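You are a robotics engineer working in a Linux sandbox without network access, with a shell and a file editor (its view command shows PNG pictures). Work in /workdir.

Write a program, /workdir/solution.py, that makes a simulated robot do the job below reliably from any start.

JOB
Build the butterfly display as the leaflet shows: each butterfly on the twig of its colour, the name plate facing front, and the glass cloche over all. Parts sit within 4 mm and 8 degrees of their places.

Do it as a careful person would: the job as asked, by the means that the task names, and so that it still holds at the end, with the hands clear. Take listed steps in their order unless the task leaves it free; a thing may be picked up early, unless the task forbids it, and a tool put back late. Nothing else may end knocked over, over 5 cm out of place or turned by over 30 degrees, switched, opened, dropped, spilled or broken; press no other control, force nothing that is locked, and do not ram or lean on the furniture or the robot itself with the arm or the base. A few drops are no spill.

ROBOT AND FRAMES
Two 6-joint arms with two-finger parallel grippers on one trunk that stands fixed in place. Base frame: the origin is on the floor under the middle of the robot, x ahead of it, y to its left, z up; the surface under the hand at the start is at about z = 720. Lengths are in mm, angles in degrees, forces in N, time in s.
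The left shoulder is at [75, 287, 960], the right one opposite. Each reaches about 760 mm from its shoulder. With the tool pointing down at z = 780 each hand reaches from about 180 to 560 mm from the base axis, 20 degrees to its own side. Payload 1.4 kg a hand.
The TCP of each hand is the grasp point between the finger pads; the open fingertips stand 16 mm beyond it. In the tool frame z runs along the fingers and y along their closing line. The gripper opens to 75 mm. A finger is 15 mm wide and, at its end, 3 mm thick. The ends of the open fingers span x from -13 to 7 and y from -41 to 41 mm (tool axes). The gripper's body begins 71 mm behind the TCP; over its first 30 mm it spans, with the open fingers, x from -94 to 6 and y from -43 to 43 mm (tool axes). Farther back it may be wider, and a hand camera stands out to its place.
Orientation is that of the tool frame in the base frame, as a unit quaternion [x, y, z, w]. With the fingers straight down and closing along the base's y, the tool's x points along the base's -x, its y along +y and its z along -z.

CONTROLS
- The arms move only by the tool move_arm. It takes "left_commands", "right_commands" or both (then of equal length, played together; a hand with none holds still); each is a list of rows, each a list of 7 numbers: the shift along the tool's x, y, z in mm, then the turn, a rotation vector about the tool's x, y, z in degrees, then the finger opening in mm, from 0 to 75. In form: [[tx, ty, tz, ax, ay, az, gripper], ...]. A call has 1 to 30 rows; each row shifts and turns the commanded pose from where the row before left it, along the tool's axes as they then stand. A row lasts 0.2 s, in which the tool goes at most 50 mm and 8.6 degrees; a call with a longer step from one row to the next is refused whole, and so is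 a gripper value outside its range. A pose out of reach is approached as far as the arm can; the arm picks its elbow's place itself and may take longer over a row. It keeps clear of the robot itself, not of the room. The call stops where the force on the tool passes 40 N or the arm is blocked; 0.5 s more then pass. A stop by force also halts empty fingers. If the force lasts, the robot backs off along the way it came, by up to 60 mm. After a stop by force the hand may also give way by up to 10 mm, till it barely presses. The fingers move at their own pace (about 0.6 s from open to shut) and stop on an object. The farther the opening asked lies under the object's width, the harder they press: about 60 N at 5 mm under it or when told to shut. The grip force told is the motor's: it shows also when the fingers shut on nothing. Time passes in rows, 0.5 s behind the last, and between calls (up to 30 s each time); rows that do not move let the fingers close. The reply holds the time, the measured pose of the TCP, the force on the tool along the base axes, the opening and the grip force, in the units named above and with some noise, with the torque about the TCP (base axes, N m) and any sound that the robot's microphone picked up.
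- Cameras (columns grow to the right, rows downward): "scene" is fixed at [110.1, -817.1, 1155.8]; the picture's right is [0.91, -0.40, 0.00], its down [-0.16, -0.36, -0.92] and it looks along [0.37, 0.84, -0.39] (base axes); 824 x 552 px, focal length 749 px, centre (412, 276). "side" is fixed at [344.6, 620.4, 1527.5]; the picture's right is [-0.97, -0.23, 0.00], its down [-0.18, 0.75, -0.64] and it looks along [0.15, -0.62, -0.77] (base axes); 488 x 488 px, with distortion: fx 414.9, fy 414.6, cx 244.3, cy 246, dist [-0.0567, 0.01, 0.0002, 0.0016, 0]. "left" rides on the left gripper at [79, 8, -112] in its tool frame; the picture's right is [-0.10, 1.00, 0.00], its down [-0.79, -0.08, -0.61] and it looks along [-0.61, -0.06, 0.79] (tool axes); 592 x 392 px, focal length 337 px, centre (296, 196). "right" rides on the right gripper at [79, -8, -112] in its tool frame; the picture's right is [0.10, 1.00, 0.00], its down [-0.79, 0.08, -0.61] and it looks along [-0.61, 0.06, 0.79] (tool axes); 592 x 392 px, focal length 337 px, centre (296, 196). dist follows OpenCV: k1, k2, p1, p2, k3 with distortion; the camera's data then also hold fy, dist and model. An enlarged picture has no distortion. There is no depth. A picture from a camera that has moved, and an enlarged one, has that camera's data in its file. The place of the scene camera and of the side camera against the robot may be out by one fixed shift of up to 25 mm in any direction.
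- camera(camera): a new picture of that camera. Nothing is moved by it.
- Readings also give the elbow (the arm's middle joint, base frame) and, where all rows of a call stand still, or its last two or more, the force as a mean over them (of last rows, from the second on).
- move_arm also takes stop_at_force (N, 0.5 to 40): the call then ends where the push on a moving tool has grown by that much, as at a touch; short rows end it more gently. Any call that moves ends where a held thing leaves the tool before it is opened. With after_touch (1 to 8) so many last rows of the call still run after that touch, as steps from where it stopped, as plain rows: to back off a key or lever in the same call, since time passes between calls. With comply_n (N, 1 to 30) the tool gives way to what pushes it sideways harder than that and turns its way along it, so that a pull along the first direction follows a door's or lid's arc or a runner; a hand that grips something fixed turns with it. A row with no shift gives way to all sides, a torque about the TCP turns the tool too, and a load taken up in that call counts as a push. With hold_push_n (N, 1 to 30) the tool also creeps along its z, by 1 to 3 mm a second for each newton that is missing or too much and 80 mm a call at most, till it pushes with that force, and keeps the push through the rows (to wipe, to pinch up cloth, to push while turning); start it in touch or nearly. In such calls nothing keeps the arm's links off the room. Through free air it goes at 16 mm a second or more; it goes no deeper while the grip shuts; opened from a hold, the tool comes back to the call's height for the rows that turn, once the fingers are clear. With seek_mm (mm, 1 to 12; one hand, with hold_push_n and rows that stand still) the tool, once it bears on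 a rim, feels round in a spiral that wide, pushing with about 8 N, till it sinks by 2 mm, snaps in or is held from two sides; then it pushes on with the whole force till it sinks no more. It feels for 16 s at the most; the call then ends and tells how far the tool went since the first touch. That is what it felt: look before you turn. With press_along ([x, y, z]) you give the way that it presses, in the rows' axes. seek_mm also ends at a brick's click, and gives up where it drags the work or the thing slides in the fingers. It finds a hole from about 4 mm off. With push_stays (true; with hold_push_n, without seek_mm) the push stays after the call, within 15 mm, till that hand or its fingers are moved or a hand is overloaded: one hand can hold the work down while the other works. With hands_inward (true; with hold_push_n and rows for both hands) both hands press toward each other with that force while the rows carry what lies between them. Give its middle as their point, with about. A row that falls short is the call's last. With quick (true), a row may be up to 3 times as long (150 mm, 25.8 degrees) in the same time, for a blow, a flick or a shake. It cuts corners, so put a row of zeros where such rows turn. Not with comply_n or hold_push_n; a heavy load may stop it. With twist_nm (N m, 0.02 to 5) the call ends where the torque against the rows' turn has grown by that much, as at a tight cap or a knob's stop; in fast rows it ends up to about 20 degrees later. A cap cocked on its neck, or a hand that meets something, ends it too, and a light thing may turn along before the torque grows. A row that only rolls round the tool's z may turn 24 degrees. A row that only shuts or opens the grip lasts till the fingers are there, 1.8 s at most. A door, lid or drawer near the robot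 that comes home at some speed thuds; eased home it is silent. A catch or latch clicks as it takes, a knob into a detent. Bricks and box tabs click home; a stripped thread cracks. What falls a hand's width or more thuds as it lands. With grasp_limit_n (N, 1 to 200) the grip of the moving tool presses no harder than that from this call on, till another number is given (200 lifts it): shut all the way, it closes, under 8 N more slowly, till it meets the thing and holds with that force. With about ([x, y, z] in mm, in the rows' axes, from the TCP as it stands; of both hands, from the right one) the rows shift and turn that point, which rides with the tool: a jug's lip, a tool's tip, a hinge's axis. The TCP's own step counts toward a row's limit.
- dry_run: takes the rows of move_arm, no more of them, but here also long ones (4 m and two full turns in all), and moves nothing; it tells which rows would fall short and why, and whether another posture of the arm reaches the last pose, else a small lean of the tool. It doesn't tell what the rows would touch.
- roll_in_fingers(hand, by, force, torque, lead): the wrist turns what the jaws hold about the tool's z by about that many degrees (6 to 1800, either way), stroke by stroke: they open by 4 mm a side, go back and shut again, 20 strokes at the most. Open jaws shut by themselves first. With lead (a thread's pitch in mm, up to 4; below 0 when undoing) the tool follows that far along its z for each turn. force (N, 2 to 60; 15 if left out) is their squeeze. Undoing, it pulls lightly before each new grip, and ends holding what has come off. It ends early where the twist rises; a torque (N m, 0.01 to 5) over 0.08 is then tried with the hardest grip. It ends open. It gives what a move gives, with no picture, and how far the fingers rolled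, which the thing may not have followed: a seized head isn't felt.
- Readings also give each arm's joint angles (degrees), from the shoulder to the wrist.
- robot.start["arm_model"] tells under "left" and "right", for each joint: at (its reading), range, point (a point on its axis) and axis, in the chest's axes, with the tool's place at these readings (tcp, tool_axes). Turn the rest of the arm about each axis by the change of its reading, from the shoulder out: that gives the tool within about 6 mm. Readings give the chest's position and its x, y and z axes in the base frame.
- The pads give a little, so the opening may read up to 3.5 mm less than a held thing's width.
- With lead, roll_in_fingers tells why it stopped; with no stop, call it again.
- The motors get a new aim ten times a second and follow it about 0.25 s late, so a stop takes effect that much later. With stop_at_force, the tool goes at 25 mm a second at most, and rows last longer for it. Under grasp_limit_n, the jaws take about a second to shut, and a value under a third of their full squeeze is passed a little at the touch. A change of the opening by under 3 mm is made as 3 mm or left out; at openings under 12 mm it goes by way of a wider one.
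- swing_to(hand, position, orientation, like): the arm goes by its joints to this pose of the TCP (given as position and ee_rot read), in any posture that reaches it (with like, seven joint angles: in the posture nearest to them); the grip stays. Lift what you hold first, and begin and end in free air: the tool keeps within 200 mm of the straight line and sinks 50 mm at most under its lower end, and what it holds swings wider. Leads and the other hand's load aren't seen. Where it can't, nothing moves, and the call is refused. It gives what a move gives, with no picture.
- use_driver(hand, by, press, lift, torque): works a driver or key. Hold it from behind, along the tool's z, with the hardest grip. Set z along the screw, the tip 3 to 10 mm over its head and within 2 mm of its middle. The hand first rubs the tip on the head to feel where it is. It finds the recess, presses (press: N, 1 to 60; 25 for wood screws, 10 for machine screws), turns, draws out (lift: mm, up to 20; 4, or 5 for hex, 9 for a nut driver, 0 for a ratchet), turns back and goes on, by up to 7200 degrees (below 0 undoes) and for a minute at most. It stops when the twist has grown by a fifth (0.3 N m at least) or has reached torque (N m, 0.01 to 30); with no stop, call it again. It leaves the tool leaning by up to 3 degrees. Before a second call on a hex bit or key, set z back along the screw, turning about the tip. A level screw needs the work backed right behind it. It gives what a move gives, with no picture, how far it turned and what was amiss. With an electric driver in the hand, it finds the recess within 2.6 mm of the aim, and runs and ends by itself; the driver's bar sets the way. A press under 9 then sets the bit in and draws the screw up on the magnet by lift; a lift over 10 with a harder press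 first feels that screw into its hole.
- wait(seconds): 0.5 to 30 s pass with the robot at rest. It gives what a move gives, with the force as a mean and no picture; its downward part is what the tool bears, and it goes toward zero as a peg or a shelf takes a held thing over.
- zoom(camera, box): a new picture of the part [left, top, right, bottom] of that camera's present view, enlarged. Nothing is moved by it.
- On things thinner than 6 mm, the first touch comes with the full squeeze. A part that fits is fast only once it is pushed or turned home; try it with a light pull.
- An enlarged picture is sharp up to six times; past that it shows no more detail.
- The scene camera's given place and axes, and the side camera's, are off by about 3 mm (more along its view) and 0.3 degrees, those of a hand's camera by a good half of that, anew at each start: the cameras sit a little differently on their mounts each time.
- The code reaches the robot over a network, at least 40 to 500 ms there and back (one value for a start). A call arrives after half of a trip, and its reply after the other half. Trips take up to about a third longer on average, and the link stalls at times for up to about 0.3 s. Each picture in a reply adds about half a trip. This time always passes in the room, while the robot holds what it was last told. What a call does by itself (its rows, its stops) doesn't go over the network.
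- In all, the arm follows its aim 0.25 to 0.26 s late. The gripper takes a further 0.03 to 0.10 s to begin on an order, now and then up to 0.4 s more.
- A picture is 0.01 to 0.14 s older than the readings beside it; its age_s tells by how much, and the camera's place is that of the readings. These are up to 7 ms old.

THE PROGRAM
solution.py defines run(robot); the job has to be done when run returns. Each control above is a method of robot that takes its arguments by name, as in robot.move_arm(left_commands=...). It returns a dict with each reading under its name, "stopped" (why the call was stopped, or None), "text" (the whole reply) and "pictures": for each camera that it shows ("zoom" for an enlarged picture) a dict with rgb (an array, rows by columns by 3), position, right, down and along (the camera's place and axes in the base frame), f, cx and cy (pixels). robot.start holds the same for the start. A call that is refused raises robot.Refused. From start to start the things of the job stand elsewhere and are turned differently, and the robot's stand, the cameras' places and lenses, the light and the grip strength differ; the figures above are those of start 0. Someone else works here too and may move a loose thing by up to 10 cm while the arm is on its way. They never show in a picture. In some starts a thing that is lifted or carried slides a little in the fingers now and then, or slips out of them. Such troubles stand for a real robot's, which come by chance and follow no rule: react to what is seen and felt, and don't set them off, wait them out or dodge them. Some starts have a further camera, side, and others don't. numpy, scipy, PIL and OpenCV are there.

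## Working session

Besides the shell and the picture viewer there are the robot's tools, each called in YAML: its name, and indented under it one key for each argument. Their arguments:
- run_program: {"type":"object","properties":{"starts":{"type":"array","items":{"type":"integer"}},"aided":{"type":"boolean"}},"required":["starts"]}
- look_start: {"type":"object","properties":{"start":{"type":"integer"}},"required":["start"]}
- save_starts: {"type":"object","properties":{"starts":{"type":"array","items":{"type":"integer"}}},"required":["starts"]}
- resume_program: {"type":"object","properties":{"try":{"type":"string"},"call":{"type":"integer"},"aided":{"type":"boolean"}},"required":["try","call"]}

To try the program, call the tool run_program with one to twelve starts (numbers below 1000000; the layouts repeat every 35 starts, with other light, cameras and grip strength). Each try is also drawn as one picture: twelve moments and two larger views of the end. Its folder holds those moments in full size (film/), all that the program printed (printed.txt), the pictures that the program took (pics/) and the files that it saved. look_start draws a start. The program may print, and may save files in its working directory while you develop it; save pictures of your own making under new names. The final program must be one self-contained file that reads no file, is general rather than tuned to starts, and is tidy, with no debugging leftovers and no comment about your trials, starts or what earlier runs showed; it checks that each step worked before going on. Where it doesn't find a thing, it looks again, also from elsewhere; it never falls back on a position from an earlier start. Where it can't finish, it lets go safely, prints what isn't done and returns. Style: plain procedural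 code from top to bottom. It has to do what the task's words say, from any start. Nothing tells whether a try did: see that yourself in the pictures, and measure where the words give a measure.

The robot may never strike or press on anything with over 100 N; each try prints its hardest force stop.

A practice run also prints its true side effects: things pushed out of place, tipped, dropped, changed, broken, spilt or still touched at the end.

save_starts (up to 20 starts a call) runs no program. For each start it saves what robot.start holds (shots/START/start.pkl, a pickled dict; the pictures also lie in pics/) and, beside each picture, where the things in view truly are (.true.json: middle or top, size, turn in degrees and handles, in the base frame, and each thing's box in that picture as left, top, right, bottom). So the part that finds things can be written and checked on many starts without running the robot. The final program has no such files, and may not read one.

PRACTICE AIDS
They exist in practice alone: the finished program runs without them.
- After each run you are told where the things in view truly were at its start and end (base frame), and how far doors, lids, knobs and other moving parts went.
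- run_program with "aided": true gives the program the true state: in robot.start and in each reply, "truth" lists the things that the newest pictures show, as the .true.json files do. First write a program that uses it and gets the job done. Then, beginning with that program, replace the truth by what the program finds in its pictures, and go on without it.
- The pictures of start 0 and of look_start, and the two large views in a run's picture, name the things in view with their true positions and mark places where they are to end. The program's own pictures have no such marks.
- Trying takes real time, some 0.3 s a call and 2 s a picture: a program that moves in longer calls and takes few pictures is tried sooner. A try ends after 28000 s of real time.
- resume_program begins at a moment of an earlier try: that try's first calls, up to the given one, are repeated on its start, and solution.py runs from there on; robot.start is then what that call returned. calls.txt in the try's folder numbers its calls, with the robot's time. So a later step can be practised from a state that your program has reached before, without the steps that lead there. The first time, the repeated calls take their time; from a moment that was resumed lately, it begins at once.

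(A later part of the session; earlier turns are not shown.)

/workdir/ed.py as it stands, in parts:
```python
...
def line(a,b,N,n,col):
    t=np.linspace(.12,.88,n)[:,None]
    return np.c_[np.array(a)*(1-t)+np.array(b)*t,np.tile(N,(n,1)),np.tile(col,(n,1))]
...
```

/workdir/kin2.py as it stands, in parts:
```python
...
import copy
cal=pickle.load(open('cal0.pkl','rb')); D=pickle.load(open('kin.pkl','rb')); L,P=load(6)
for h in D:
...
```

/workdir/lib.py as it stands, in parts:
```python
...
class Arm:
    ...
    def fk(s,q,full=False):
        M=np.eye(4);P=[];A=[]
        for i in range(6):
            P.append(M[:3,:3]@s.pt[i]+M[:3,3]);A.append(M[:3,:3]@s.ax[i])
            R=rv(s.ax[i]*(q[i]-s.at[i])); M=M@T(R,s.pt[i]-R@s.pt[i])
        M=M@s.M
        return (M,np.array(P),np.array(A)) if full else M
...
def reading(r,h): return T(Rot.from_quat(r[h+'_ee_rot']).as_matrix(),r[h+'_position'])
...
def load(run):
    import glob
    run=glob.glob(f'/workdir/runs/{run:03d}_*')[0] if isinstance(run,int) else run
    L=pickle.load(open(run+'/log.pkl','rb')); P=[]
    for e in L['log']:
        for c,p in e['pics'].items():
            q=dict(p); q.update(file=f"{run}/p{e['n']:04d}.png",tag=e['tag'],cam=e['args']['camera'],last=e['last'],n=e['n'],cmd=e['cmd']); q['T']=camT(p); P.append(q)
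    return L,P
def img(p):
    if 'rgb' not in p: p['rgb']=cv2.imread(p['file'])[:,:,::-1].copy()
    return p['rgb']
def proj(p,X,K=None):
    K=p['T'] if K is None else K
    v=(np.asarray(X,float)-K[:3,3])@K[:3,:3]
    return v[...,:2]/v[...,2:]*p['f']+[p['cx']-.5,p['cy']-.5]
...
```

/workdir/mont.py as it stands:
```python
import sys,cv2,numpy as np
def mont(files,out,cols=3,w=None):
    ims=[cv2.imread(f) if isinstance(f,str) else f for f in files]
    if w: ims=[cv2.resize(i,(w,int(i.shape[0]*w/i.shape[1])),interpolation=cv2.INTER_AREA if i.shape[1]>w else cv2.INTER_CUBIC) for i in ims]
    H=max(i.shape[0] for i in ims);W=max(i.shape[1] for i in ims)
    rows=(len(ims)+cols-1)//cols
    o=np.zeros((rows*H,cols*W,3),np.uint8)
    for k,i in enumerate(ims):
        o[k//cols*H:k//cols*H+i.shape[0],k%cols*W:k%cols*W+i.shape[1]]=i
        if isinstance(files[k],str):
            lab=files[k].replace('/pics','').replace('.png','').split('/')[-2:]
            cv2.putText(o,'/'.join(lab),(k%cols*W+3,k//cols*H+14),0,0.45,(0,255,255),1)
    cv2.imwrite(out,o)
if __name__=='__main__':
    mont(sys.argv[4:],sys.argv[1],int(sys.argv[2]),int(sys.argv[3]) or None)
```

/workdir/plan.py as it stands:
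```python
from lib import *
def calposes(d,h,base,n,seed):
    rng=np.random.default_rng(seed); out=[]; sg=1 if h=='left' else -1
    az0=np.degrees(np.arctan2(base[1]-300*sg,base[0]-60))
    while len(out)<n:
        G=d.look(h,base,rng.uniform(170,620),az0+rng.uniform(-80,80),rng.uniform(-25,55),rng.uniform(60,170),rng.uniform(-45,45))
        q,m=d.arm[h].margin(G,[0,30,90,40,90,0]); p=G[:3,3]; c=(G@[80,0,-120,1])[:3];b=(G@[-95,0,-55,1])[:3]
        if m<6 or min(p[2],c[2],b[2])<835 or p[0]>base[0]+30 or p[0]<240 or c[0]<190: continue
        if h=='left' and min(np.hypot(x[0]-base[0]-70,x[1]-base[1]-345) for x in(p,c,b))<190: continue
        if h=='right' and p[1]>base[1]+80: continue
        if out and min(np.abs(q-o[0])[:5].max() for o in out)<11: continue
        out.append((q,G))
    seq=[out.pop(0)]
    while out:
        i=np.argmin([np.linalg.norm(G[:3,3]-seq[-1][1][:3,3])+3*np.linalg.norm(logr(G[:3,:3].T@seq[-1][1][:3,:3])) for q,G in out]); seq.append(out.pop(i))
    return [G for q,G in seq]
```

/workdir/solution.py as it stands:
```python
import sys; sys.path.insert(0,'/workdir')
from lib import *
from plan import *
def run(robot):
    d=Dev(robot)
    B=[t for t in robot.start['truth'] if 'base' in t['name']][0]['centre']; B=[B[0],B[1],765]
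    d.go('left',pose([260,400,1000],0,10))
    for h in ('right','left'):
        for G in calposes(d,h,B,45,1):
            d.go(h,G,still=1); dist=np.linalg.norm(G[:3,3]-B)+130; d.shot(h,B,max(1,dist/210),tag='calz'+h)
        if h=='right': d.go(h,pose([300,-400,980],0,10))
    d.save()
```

View /workdir/v/a.png

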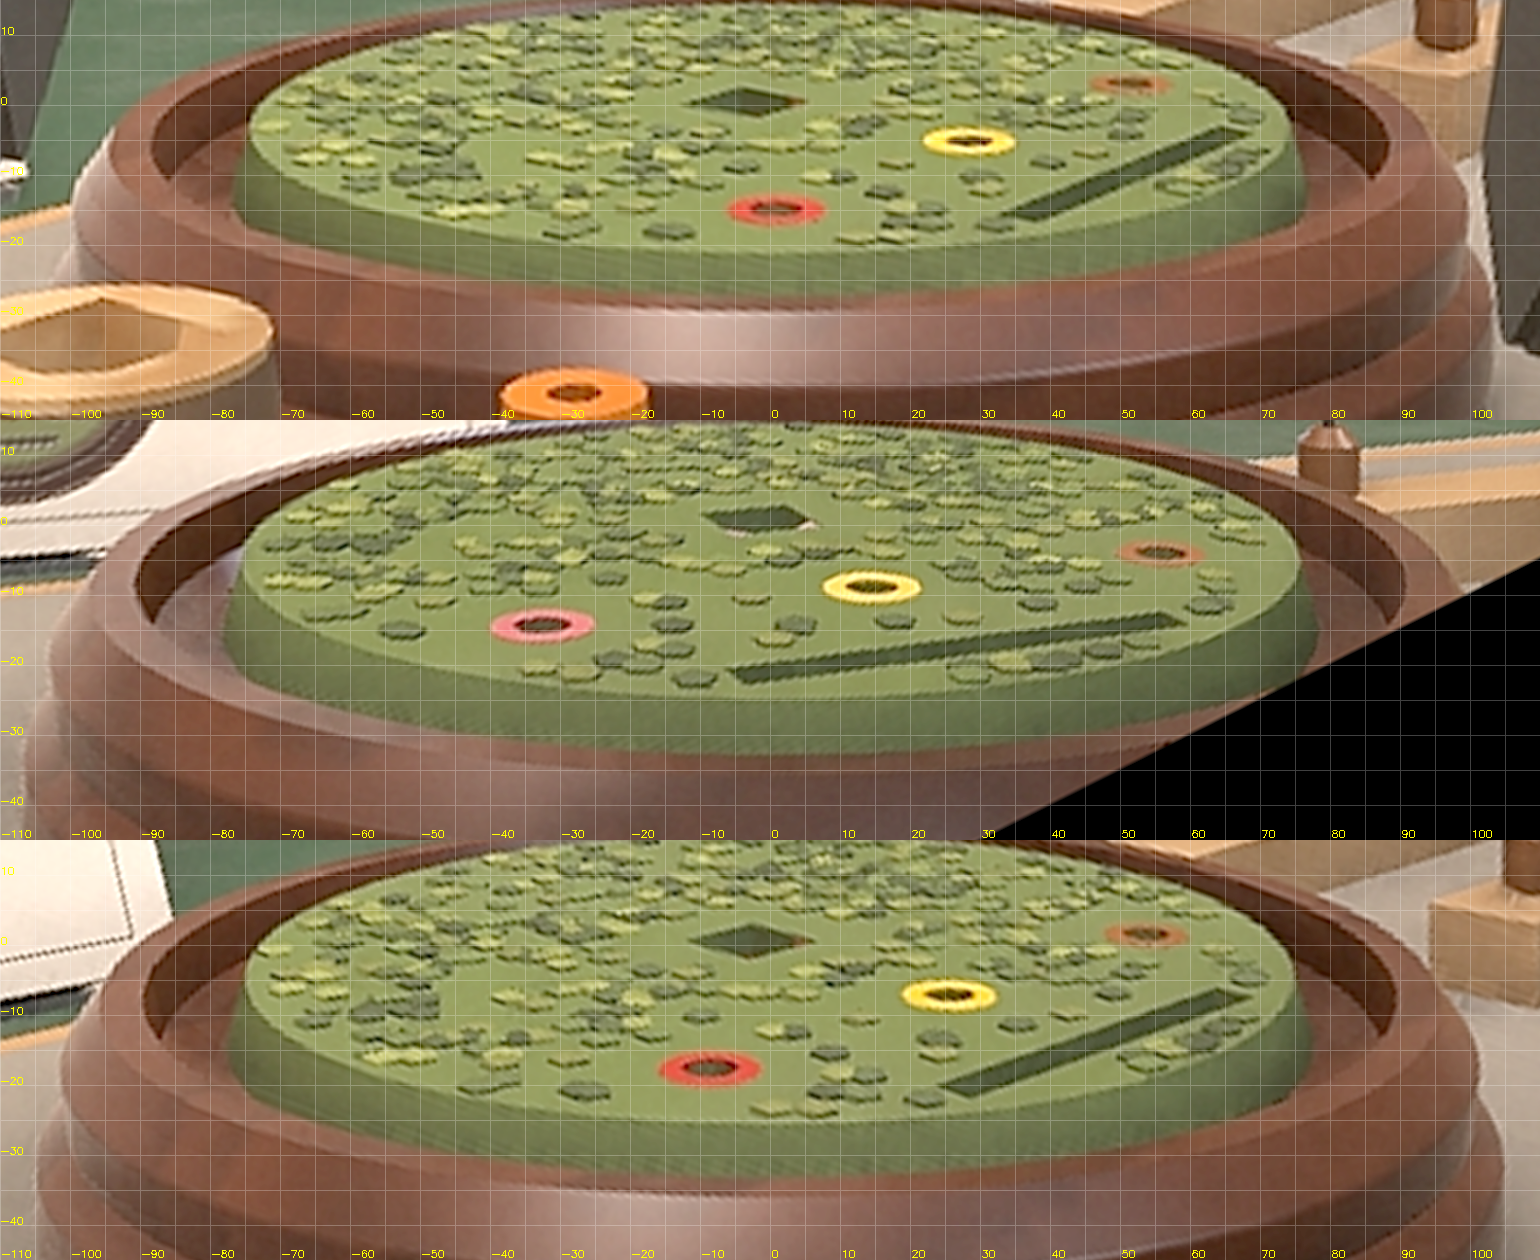

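```bash
cd /workdir
mkdir -p src; cat > src/a_geometry.py <<'E'
"""Builds the butterfly display: ornaments and name plate, lower branch, four
butterflies, upper branch, five butterflies, glass cloche.

Lengths are in mm and angles in degrees. Poses are 4x4 matrices in the table
frame: its origin is the middle of the moss as first seen, x points away from
the name plate's slot and z up.
"""
import itertools

import cv2
import numpy as np
from scipy.spatial import ConvexHull
from scipy.spatial.transform import Rotation

HANDS = ("left", "right")
OTHER = {"left": "right", "right": "left"}
UP = np.array([0.0, 0.0, 1.0])
MOSS_HEIGHT, TRAY, TABLE = 765.0, -36.0, -45.0


class Trouble(Exception):
    """A step did not work; the text says how."""


# ---------------------------------------------------------------- geometry

def turn(vector):
    return Rotation.from_rotvec(np.radians(vector)).as_matrix()


def turn_of(matrix):
    return np.degrees(Rotation.from_matrix(matrix[..., :3, :3]).as_rotvec())


def frame(rotation=np.eye(3), position=(0, 0, 0)):
    rotation, position = np.asarray(rotation), np.asarray(position)
    shape = np.broadcast_shapes(rotation.shape[:-2], position.shape[:-1])
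    pose = np.zeros(shape + (4, 4))
    pose[..., :3, :3], pose[..., :3, 3], pose[..., 3, 3] = rotation, position, 1
    return pose


def shift(*position):
    return frame(position=position if len(position) == 3 else position[0])


def spin(axis, angle):
    """Pose turned about coordinate axis 0, 1 or 2; angle may be an array."""
    angle = np.radians(angle)
    pose = np.tile(np.eye(4), np.shape(angle) + (1, 1))
    a, b = (axis + 1) % 3, (axis + 2) % 3
    pose[..., a, a] = pose[..., b, b] = np.cos(angle)
    pose[..., b, a] = np.sin(angle)
    pose[..., a, b] = -np.sin(angle)
    return pose


def twist(vector):
    return frame(turn(vector[3:6]), vector[:3])


def inv(pose):
    return np.linalg.inv(pose)


def apply(pose, points):
    return np.asarray(points, float) @ pose[:3, :3].T + pose[:3, 3]


def norm(vectors):
    return np.linalg.norm(vectors, axis=-1)


def unit(vectors):
    return vectors / np.maximum(norm(vectors), 1e-9)[..., None]


def tilt_of(pose):
    return np.degrees(np.arccos(np.clip(pose[..., 2, 2], -1, 1)))


def heading(vector):
    return np.degrees(np.arctan2(vector[1], vector[0]))


def wrap(angle):
    return (angle + 180) % 360 - 180


def swing(start, end):
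    """The least rotation that takes one direction to another."""
    axis = np.cross(start, end) + [1e-9, 0, 0]
    angle = np.degrees(np.arctan2(norm(axis), np.sum(start * end, axis=-1)))
    return turn(unit(axis) * angle[..., None])


def between(start, end, share):
    rotation = start[:3, :3] @ turn(turn_of(inv(start) @ end) * share)
    return frame(rotation, start[:3, 3] + share * (end[:3, 3] - start[:3, 3]))


def pointing(yaw, pitch=0.0, roll=0.0):
    """Tool axes with the fingers down, then pitched toward the heading yaw."""
    return spin(2, yaw) @ spin(1, -np.asarray(pitch)) @ spin(0, roll) @ spin(1, 180)


def least_squares(residuals, start, rounds, soft):
    """Gauss-Newton fit that discounts residuals beyond soft after two rounds."""
    values = np.array(start, float)
    for index in range(rounds):
        now = residuals(values)
        slopes = np.array([(residuals(values + step) - now) * 1e3
                           for step in np.eye(len(values)) * 1e-3])
        weights = 1 / (1 + (now / soft) ** 2 * (index > 1))
        values -= np.linalg.solve(slopes * weights @ slopes.T, slopes @ (weights * now))
    return values


# -------------------------------------------------------------- kinematics

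SHOULDER = {"left": (60, 300, 960.1), "right": (60, -300, 960.1)}
WRIST_TO_TOOL = shift(166.3, 0, -44) @ spin(1, 90)
JOINT_LOW = np.array([-110, -88, 2, -88, -88, -118])
JOINT_HIGH = np.array([110, 118, 175, 88, 88, 118])
LINK_MASSES = ((1, 1.5, (0, 0, 132)), (2, 1.0, (122, 0, 30)), (3, 0.45, (74, 0, 40)),
               (4, 0.4, (35, 0, 0)), (6, 0.6, (-40, 0, -90)))
JOINT_FLEX = np.array([0, 0.04, 0.02, 0.36, 0.7, 0])
JOINT_PLAY = np.array([0, 0.1, 0, 0.08, 0.08, 0.04])
FIRST_JOINT_PLAY = 0.1


def links(hand, joints):
    """Frames of the six links and of the tool, in the robot's frame."""
    q = np.moveaxis(np.asarray(joints, float), -1, 0)
    steps = [shift(SHOULDER[hand]) @ spin(2, q[0]), shift(20, 0, 0) @ spin(1, q[1]),
             shift(0, 0, 264) @ spin(1, q[2] - 90), shift(245, 0, 60) @ spin(1, q[3]),
             shift(74, 0, 0) @ spin(2, q[4]), spin(0, q[5]), WRIST_TO_TOOL]
    return list(itertools.accumulate(steps, np.matmul))


def joints_for(hand, poses):
    """Elbow-up joint angles for tool poses in the robot's frame; NaN beyond reach."""
    wrist = poses @ inv(WRIST_TO_TOOL)
    x, y, z = np.moveaxis(wrist[..., :3, 3] - SHOULDER[hand], -1, 0)
    first = np.degrees(np.arctan2(y, x))
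    local = spin(2, -first) @ wrist
    fifth = np.degrees(np.arcsin(np.clip(local[..., 1, 0], -1, 1)))
    sixth = np.degrees(np.arctan2(-local[..., 1, 2], local[..., 1, 1]))
    dip = np.arctan2(-local[..., 2, 0], local[..., 0, 0])
    dip = np.where(dip < -np.pi / 2, dip + 2 * np.pi, dip)
    out, up = np.hypot(x, y) - 20 - 74 * np.cos(dip), z + 74 * np.sin(dip)
    span, forearm = np.hypot(out, up), np.hypot(245, 60)
    with np.errstate(invalid="ignore"):
        at_shoulder = np.arccos((264 ** 2 + span ** 2 - forearm ** 2) / (2 * 264 * span))
        at_elbow = np.arccos((264 ** 2 + forearm ** 2 - span ** 2) / (2 * 264 * forearm))
    second = np.degrees(np.arctan2(out, up) - at_shoulder)
    third = 180 - np.degrees(at_elbow - np.arctan2(60, 245))
    fourth = np.degrees(dip) - second - third + 90
    return np.stack([first, second, third, fourth, fifth, sixth], axis=-1)


def joint_room(joints):
    """Degrees to the nearest joint limit; the elbow ends where the arm is straight."""
    room = np.minimum(joints - JOINT_LOW, JOINT_HIGH - joints).min(axis=-1)
    return np.nan_to_num(np.minimum(room, (joints[..., 2] - 24) / 2), nan=-99)


def sag(hand, joints, load):
    """How far the links hang below the motors' angles under their weight and a load (kg)."""
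    frames = links(hand, joints)
    torques = np.zeros(np.shape(joints))
    for link, mass, middle in LINK_MASSES + ((6, load, (0, 0, 0)),):
        place = frames[link] @ np.r_[middle, 1]
        for joint, axis in enumerate((2, 1, 1, 1, 2, 0)[:link + 1]):
            arm, way = place - frames[joint][..., 3], frames[joint][..., axis]
            lever = arm[..., 0] * way[..., 1] - arm[..., 1] * way[..., 0]
            torques[..., joint] += lever * mass * 0.00981
    return JOINT_FLEX * torques + JOINT_PLAY * np.tanh(torques / 0.05)


def true_tool(arm, joints):
    """Where the tool truly is in the table frame at these motor angles."""
    bent = joints + arm["offsets"] + sag(arm["hand"], joints, arm["load"])
    bent[..., 0] += arm["play"]
    return arm["mount"] @ links(arm["hand"], bent)[-1]


def rough_joints(arm, poses):
    return joints_for(arm["hand"], inv(arm["mount"]) @ poses) - arm["offsets"]


def motor_joints(arm, pose):
    """The motor angles that bring the tool to this pose of the table frame."""
    joints = rough_joints(arm, pose)
    joints[0] -= arm["play"]
    return joints - sag(arm["hand"], joints, arm["load"])
E
cat > cal0.py <<'E'
# calibration of start 0 in production form -> cal0w.pkl
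import pickle,sys; exec(open('src/a_geometry.py').read())
import lib
D=pickle.load(open('kin.pkl','rb')); L,P=lib.load(6); old=pickle.load(open('cal0.pkl','rb')); out={}
for h in D:
    a=lib.Arm(L['start'],h); Z=D[h]; M=np.array([a.fk(z['q']) for z in Z]); Q=joints_for(h,M); print(np.abs(links(h,Q)[-1]-M).max(),Q[0],Z[0]['q'])
    S=np.sign([z['dq'][0] for z in Z])*(1 if h=='right' else -1); K=inv(np.array([z['K'] for z in Z])); C=old[h]['C0']
    W=np.array([np.linalg.cholesky(np.linalg.inv(np.linalg.inv(z['A'])*.3**2+np.diag([.3,.3,.2,.03,.03,.03])**2)).T for z in Z])
    mk=lambda x:dict(hand=h,offsets=x[6:12],load=0,play=-.1*S,mount=shift(-496,50,-765)@shift(SHOULDER[h])@twist(x[:6])@shift(-np.array(SHOULDER[h])),camera=C@twist(x[12:]),C0=C)
    def res(x,raw=False):
        arm=mk(x); E=true_tool(arm,Q)@arm['camera']@K; e=np.c_[E[:,:3,3],turn_of(E)]
        return e if raw else np.r_[(W@e[...,None]).ravel(),x/np.repeat([10,1,1.5,1.5,1.5,.2],3)]
    x=least_squares(res,np.zeros(18),6,2); print(x,res(x,True).std(0)); out[h]=dict(mk(x),play=0)
pickle.dump(out,open('cal0w.pkl','wb'))
E
python3 cal0.py
cat > meas.py <<'E'
import lib,pickle
from lib import img,proj,load,reading
from mont import mont
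exec(open('/workdir/src/a_geometry.py').read())
calw=pickle.load(open('/workdir/cal0w.pkl','rb'))
def loadc(run):
    L,P=load(run); play={}; st={h:[joints_for(h,reading(L['start'],h))[0],0] for h in HANDS}
    for e in L['log']:
        for h in HANDS:
            q=joints_for(h,reading(e['last'],h))[0]; st[h]=[q,np.clip(st[h][1]-(q-st[h][0]),-.1,.1)]; play[e['n'],h]=st[h][1]
    for p in P:
        p['tool']={h:true_tool(dict(calw[h],play=play[p['n'],h]),joints_for(h,reading(p['last'],h))) for h in HANDS}; h=p['cam']
        if h in HANDS:
            p['tool'][h]=true_tool(dict(calw[h],play=play[p['n'],h]),joints_for(h,p['T']@inv(calw[h]['C0']))); p['T']=p['tool'][h]@calw[h]['camera']
    return {p['n']:p for p in P}
def grid(p,o,u,v,ur,vr,s,step=5,gain=1.2):
    o,u,v=map(lambda a:np.array(a,float),(o,u,v))
    U,V=np.meshgrid(np.arange(ur[0],ur[1],1/s),np.arange(vr[1],vr[0],-1/s))
    q=proj(p,o+U[...,None]*u+V[...,None]*v).astype('f4'); I=cv2.remap(img(p),q[...,0],q[...,1],cv2.INTER_CUBIC)[:,:,::-1]
    I=np.clip(255*(I/255.)**.7*gain/1.2,0,255).astype('u1'); O=I.copy()
    for a in range(int(np.ceil(ur[0]/step))*step,ur[1],step):
        x=int(round((a-ur[0])*s)); cv2.line(O,(x,0),(x,9999),(255,255,255),1)
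    for a in range(int(np.ceil(vr[0]/step))*step,vr[1],step):
        y=int(round((vr[1]-a)*s)); cv2.line(O,(0,y),(9999,y),(255,255,255),1)
    I=cv2.addWeighted(I,.75,O,.25,0)
    for a in range(int(np.ceil(ur[0]/step/2))*step*2,ur[1],step*2): cv2.putText(I,str(a),(int((a-ur[0])*s)+1,I.shape[0]-3),0,.35,(0,255,255),1)
    for a in range(int(np.ceil(vr[0]/step/2))*step*2,vr[1],step*2): cv2.putText(I,str(a),(0,int((vr[1]-a)*s)-1),0,.35,(0,255,255),1)
    return I
def facing(p,o,ur,vr,s,step=5,ax=[0,0,1]):
    ax=np.array(ax,float); u=np.cross(np.array(o)-p['T'][:3,3],ax); u/=np.linalg.norm(u); return grid(p,o,u,ax,ur,vr,s,step)
def tri(obs):
    A=0;b=0
    for p,uv in obs:
        d=p['T'][:3,:3]@np.r_[(np.array(uv)+.5-[p['cx'],p['cy']])/p['f'],1]; d/=np.linalg.norm(d); M=np.eye(3)-np.outer(d,d); A=A+M; b=b+M@p['T'][:3,3]
    X=np.linalg.solve(A,b); return X,np.array([np.linalg.norm(proj(p,X)-uv) for p,uv in obs])
def ortho(P,z,xr,yr,s):
    X,Y=np.meshgrid(np.arange(xr[1],xr[0],-1/s),np.arange(yr[1],yr[0],-1/s),indexing='ij'); G=np.stack([X,Y,0*X+z],-1); out=[]
    for p in P:
        q=proj(p,G).astype('f4'); I=cv2.remap(img(p),q[...,0],q[...,1],cv2.INTER_LINEAR).astype('f4'); I[(I.max(2)<62)|(((G-p['T'][:3,3])@p['T'][:3,2])<0)]=np.nan; out.append(I)
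    return np.nan_to_num(np.nanmedian(out,0)).astype('u1')
E
cat > t.py <<'E'
from meas import *
import warnings; warnings.simplefilter('ignore')
P=list(loadc(6).values())[::2]+list(loadc(7).values())+list(loadc(8).values())[28:]
P=[p for p in P if p['T'][2,2]<-.4]
ims=[]
for z in(-36,-24):
    O=ortho(P,z,(-260,220),(-560,520),1.5); p=dict(T=frame(np.array([[0,-1,0],[-1,0,0],[0,0,-1.]]).T,[-20,-20,z+1e4]),f=1.5e4,cx=O.shape[1]/2,cy=O.shape[0]/2,rgb=O)
    ims.append(grid(p,[0,0,z],[0,-1,0],[1,0,0],(-520,560),(-260,220),1.5,20))
mont(ims,'v/a.png',1)
E
python3 t.py
```

```text
6.821210263296962e-13 [-31.94  41.71  69.77  49.78 -10.5  -32.56] [31.93 41.71 69.81 49.75 79.5  32.55]
[ 1.56 -0.11 -2.41  0.18 -0.81  0.25  0.56  0.28 -0.3   1.08 -1.79 -0.31 -0.04  1.05 -0.52 -0.08  0.08  0.05] [0.47 0.57 0.19 0.03 0.05 0.09]
4.547473508864641e-13 [ 33.42  53.02  44.08  81.02  -9.51 -50.85] [ 33.43  53.04  44.04  81.03  99.51 -50.85]
[-1.07 -3.45  0.24 -0.03 -0.75  0.    0.01 -0.07  0.42 -1.23  1.08  0.03  1.54 -0.16 -0.82 -0.16 -0.06 -0.11] [0.31 0.48 0.24 0.06 0.08 0.06]bash:  1904 Killed                     python3 t.py
```

View /workdir/v/a.png

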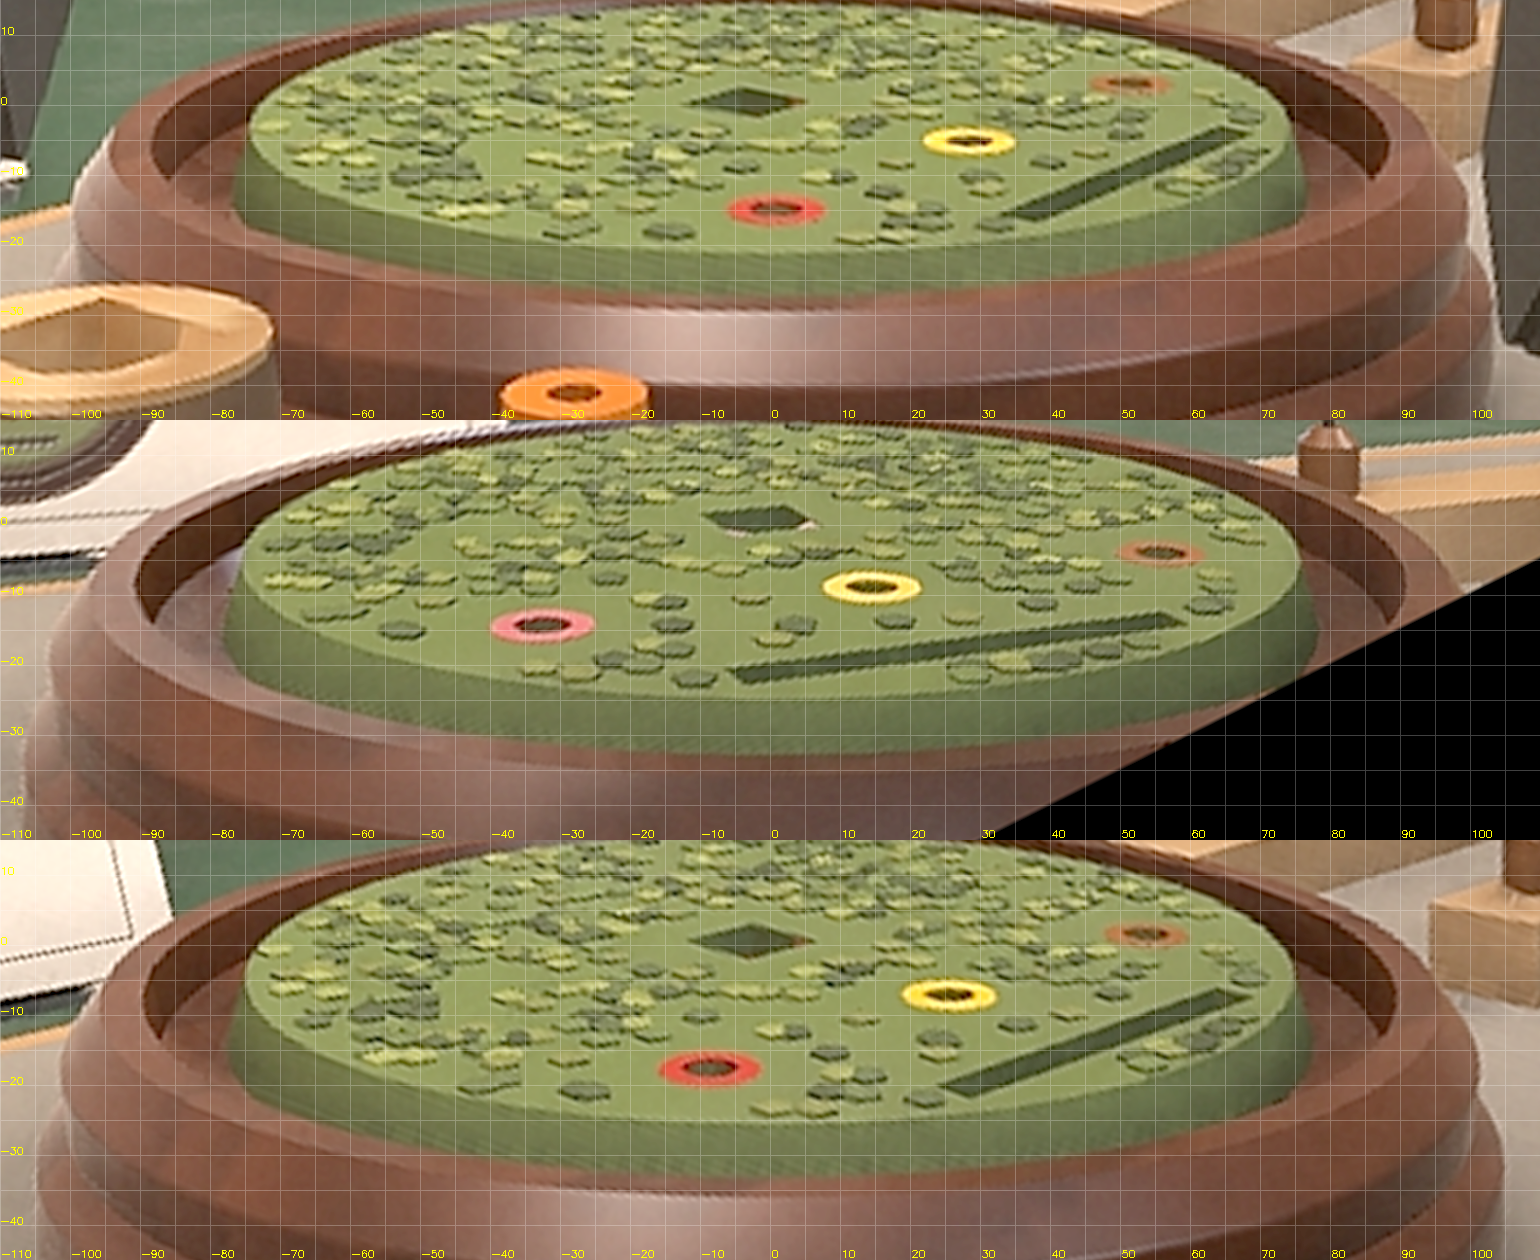

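```bash
cd /workdir && ls && cat src/a_geometry.py
```

```text
__pycache__
cal0.pkl
cal0.py
cal0w.pkl
ed.py
ed6.pkl
kin.pkl
kin.py
kin2.py
lib.py
meas.py
mont.py
pics
plan.py
runs
sfm.py
sfm6.pkl
shots
solution.py
src
start0
t.py
v
"""Builds the butterfly display: ornaments and name plate, lower branch, four
butterflies, upper branch, five butterflies, glass cloche.

Lengths are in mm and angles in degrees. Poses are 4x4 matrices in the table
frame: its origin is the middle of the moss as first seen, x points away from
the name plate's slot and z up.
"""
import itertools

import cv2
import numpy as np
from scipy.spatial import ConvexHull
from scipy.spatial.transform import Rotation

HANDS = ("left", "right")
OTHER = {"left": "right", "right": "left"}
UP = np.array([0.0, 0.0, 1.0])
MOSS_HEIGHT, TRAY, TABLE = 765.0, -36.0, -45.0


class Trouble(Exception):
    """A step did not work; the text says how."""


# ---------------------------------------------------------------- geometry

def turn(vector):
    return Rotation.from_rotvec(np.radians(vector)).as_matrix()


def turn_of(matrix):
    return np.degrees(Rotation.from_matrix(matrix[..., :3, :3]).as_rotvec())


def frame(rotation=np.eye(3), position=(0, 0, 0)):
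    rotation, position = np.asarray(rotation), np.asarray(position)
    shape = np.broadcast_shapes(rotation.shape[:-2], position.shape[:-1])
    pose = np.zeros(shape + (4, 4))
    pose[..., :3, :3], pose[..., :3, 3], pose[..., 3, 3] = rotation, position, 1
    return pose


def shift(*position):
    return frame(position=position if len(position) == 3 else position[0])


def spin(axis, angle):
    """Pose turned about coordinate axis 0, 1 or 2; angle may be an array."""
    angle = np.radians(angle)
    pose = np.tile(np.eye(4), np.shape(angle) + (1, 1))
    a, b = (axis + 1) % 3, (axis + 2) % 3
    pose[..., a, a] = pose[..., b, b] = np.cos(angle)
    pose[..., b, a] = np.sin(angle)
    pose[..., a, b] = -np.sin(angle)
    return pose


def twist(vector):
    return frame(turn(vector[3:6]), vector[:3])


def inv(pose):
    return np.linalg.inv(pose)


def apply(pose, points):
    return np.asarray(points, float) @ pose[:3, :3].T + pose[:3, 3]


def norm(vectors):
    return np.linalg.norm(vectors, axis=-1)


def unit(vectors):
    return vectors / np.maximum(norm(vectors), 1e-9)[..., None]


def tilt_of(pose):
    return np.degrees(np.arccos(np.clip(pose[..., 2, 2], -1, 1)))


def heading(vector):
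    return np.degrees(np.arctan2(vector[1], vector[0]))


def wrap(angle):
    return (angle + 180) % 360 - 180


def swing(start, end):
    """The least rotation that takes one direction to another."""
    axis = np.cross(start, end) + [1e-9, 0, 0]
    angle = np.degrees(np.arctan2(norm(axis), np.sum(start * end, axis=-1)))
    return turn(unit(axis) * angle[..., None])


def between(start, end, share):
    rotation = start[:3, :3] @ turn(turn_of(inv(start) @ end) * share)
    return frame(rotation, start[:3, 3] + share * (end[:3, 3] - start[:3, 3]))


def pointing(yaw, pitch=0.0, roll=0.0):
    """Tool axes with the fingers down, then pitched toward the heading yaw."""
    return spin(2, yaw) @ spin(1, -np.asarray(pitch)) @ spin(0, roll) @ spin(1, 180)


def least_squares(residuals, start, rounds, soft):
    """Gauss-Newton fit that discounts residuals beyond soft after two rounds."""
    values = np.array(start, float)
    for index in range(rounds):
        now = residuals(values)
        slopes = np.array([(residuals(values + step) - now) * 1e3
                           for step in np.eye(len(values)) * 1e-3])
        weights = 1 / (1 + (now / soft) ** 2 * (index > 1))
        values -= np.linalg.solve(slopes * weights @ slopes.T, slopes @ (weights * now))
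    return values


# -------------------------------------------------------------- kinematics

SHOULDER = {"left": (60, 300, 960.1), "right": (60, -300, 960.1)}
WRIST_TO_TOOL = shift(166.3, 0, -44) @ spin(1, 90)
JOINT_LOW = np.array([-110, -88, 2, -88, -88, -118])
JOINT_HIGH = np.array([110, 118, 175, 88, 88, 118])
LINK_MASSES = ((1, 1.5, (0, 0, 132)), (2, 1.0, (122, 0, 30)), (3, 0.45, (74, 0, 40)),
               (4, 0.4, (35, 0, 0)), (6, 0.6, (-40, 0, -90)))
JOINT_FLEX = np.array([0, 0.04, 0.02, 0.36, 0.7, 0])
JOINT_PLAY = np.array([0, 0.1, 0, 0.08, 0.08, 0.04])
FIRST_JOINT_PLAY = 0.1


def links(hand, joints):
    """Frames of the six links and of the tool, in the robot's frame."""
    q = np.moveaxis(np.asarray(joints, float), -1, 0)
    steps = [shift(SHOULDER[hand]) @ spin(2, q[0]), shift(20, 0, 0) @ spin(1, q[1]),
             shift(0, 0, 264) @ spin(1, q[2] - 90), shift(245, 0, 60) @ spin(1, q[3]),
             shift(74, 0, 0) @ spin(2, q[4]), spin(0, q[5]), WRIST_TO_TOOL]
    return list(itertools.accumulate(steps, np.matmul))


def joints_for(hand, poses):
    """Elbow-up joint angles for tool poses in the robot's frame; NaN beyond reach."""
    wrist = poses @ inv(WRIST_TO_TOOL)
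    x, y, z = np.moveaxis(wrist[..., :3, 3] - SHOULDER[hand], -1, 0)
    first = np.degrees(np.arctan2(y, x))
    local = spin(2, -first) @ wrist
    fifth = np.degrees(np.arcsin(np.clip(local[..., 1, 0], -1, 1)))
    sixth = np.degrees(np.arctan2(-local[..., 1, 2], local[..., 1, 1]))
    dip = np.arctan2(-local[..., 2, 0], local[..., 0, 0])
    dip = np.where(dip < -np.pi / 2, dip + 2 * np.pi, dip)
    out, up = np.hypot(x, y) - 20 - 74 * np.cos(dip), z + 74 * np.sin(dip)
    span, forearm = np.hypot(out, up), np.hypot(245, 60)
    with np.errstate(invalid="ignore"):
        at_shoulder = np.arccos((264 ** 2 + span ** 2 - forearm ** 2) / (2 * 264 * span))
        at_elbow = np.arccos((264 ** 2 + forearm ** 2 - span ** 2) / (2 * 264 * forearm))
    second = np.degrees(np.arctan2(out, up) - at_shoulder)
    third = 180 - np.degrees(at_elbow - np.arctan2(60, 245))
    fourth = np.degrees(dip) - second - third + 90
    return np.stack([first, second, third, fourth, fifth, sixth], axis=-1)


def joint_room(joints):
    """Degrees to the nearest joint limit; the elbow ends where the arm is straight."""
    room = np.minimum(joints - JOINT_LOW, JOINT_HIGH - joints).min(axis=-1)
    return np.nan_to_num(np.minimum(room, (joints[..., 2] - 24) / 2), nan=-99)


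def sag(hand, joints, load):
    """How far the links hang below the motors' angles under their weight and a load (kg)."""
    frames = links(hand, joints)
    torques = np.zeros(np.shape(joints))
    for link, mass, middle in LINK_MASSES + ((6, load, (0, 0, 0)),):
        place = frames[link] @ np.r_[middle, 1]
        for joint, axis in enumerate((2, 1, 1, 1, 2, 0)[:link + 1]):
            arm, way = place - frames[joint][..., 3], frames[joint][..., axis]
            lever = arm[..., 0] * way[..., 1] - arm[..., 1] * way[..., 0]
            torques[..., joint] += lever * mass * 0.00981
    return JOINT_FLEX * torques + JOINT_PLAY * np.tanh(torques / 0.05)


def true_tool(arm, joints):
    """Where the tool truly is in the table frame at these motor angles."""
    bent = joints + arm["offsets"] + sag(arm["hand"], joints, arm["load"])
    bent[..., 0] += arm["play"]
    return arm["mount"] @ links(arm["hand"], bent)[-1]


def rough_joints(arm, poses):
    return joints_for(arm["hand"], inv(arm["mount"]) @ poses) - arm["offsets"]


def motor_joints(arm, pose):
    """The motor angles that bring the tool to this pose of the table frame."""
    joints = rough_joints(arm, pose)
    joints[0] -= arm["play"]
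    return joints - sag(arm["hand"], joints, arm["load"])
```

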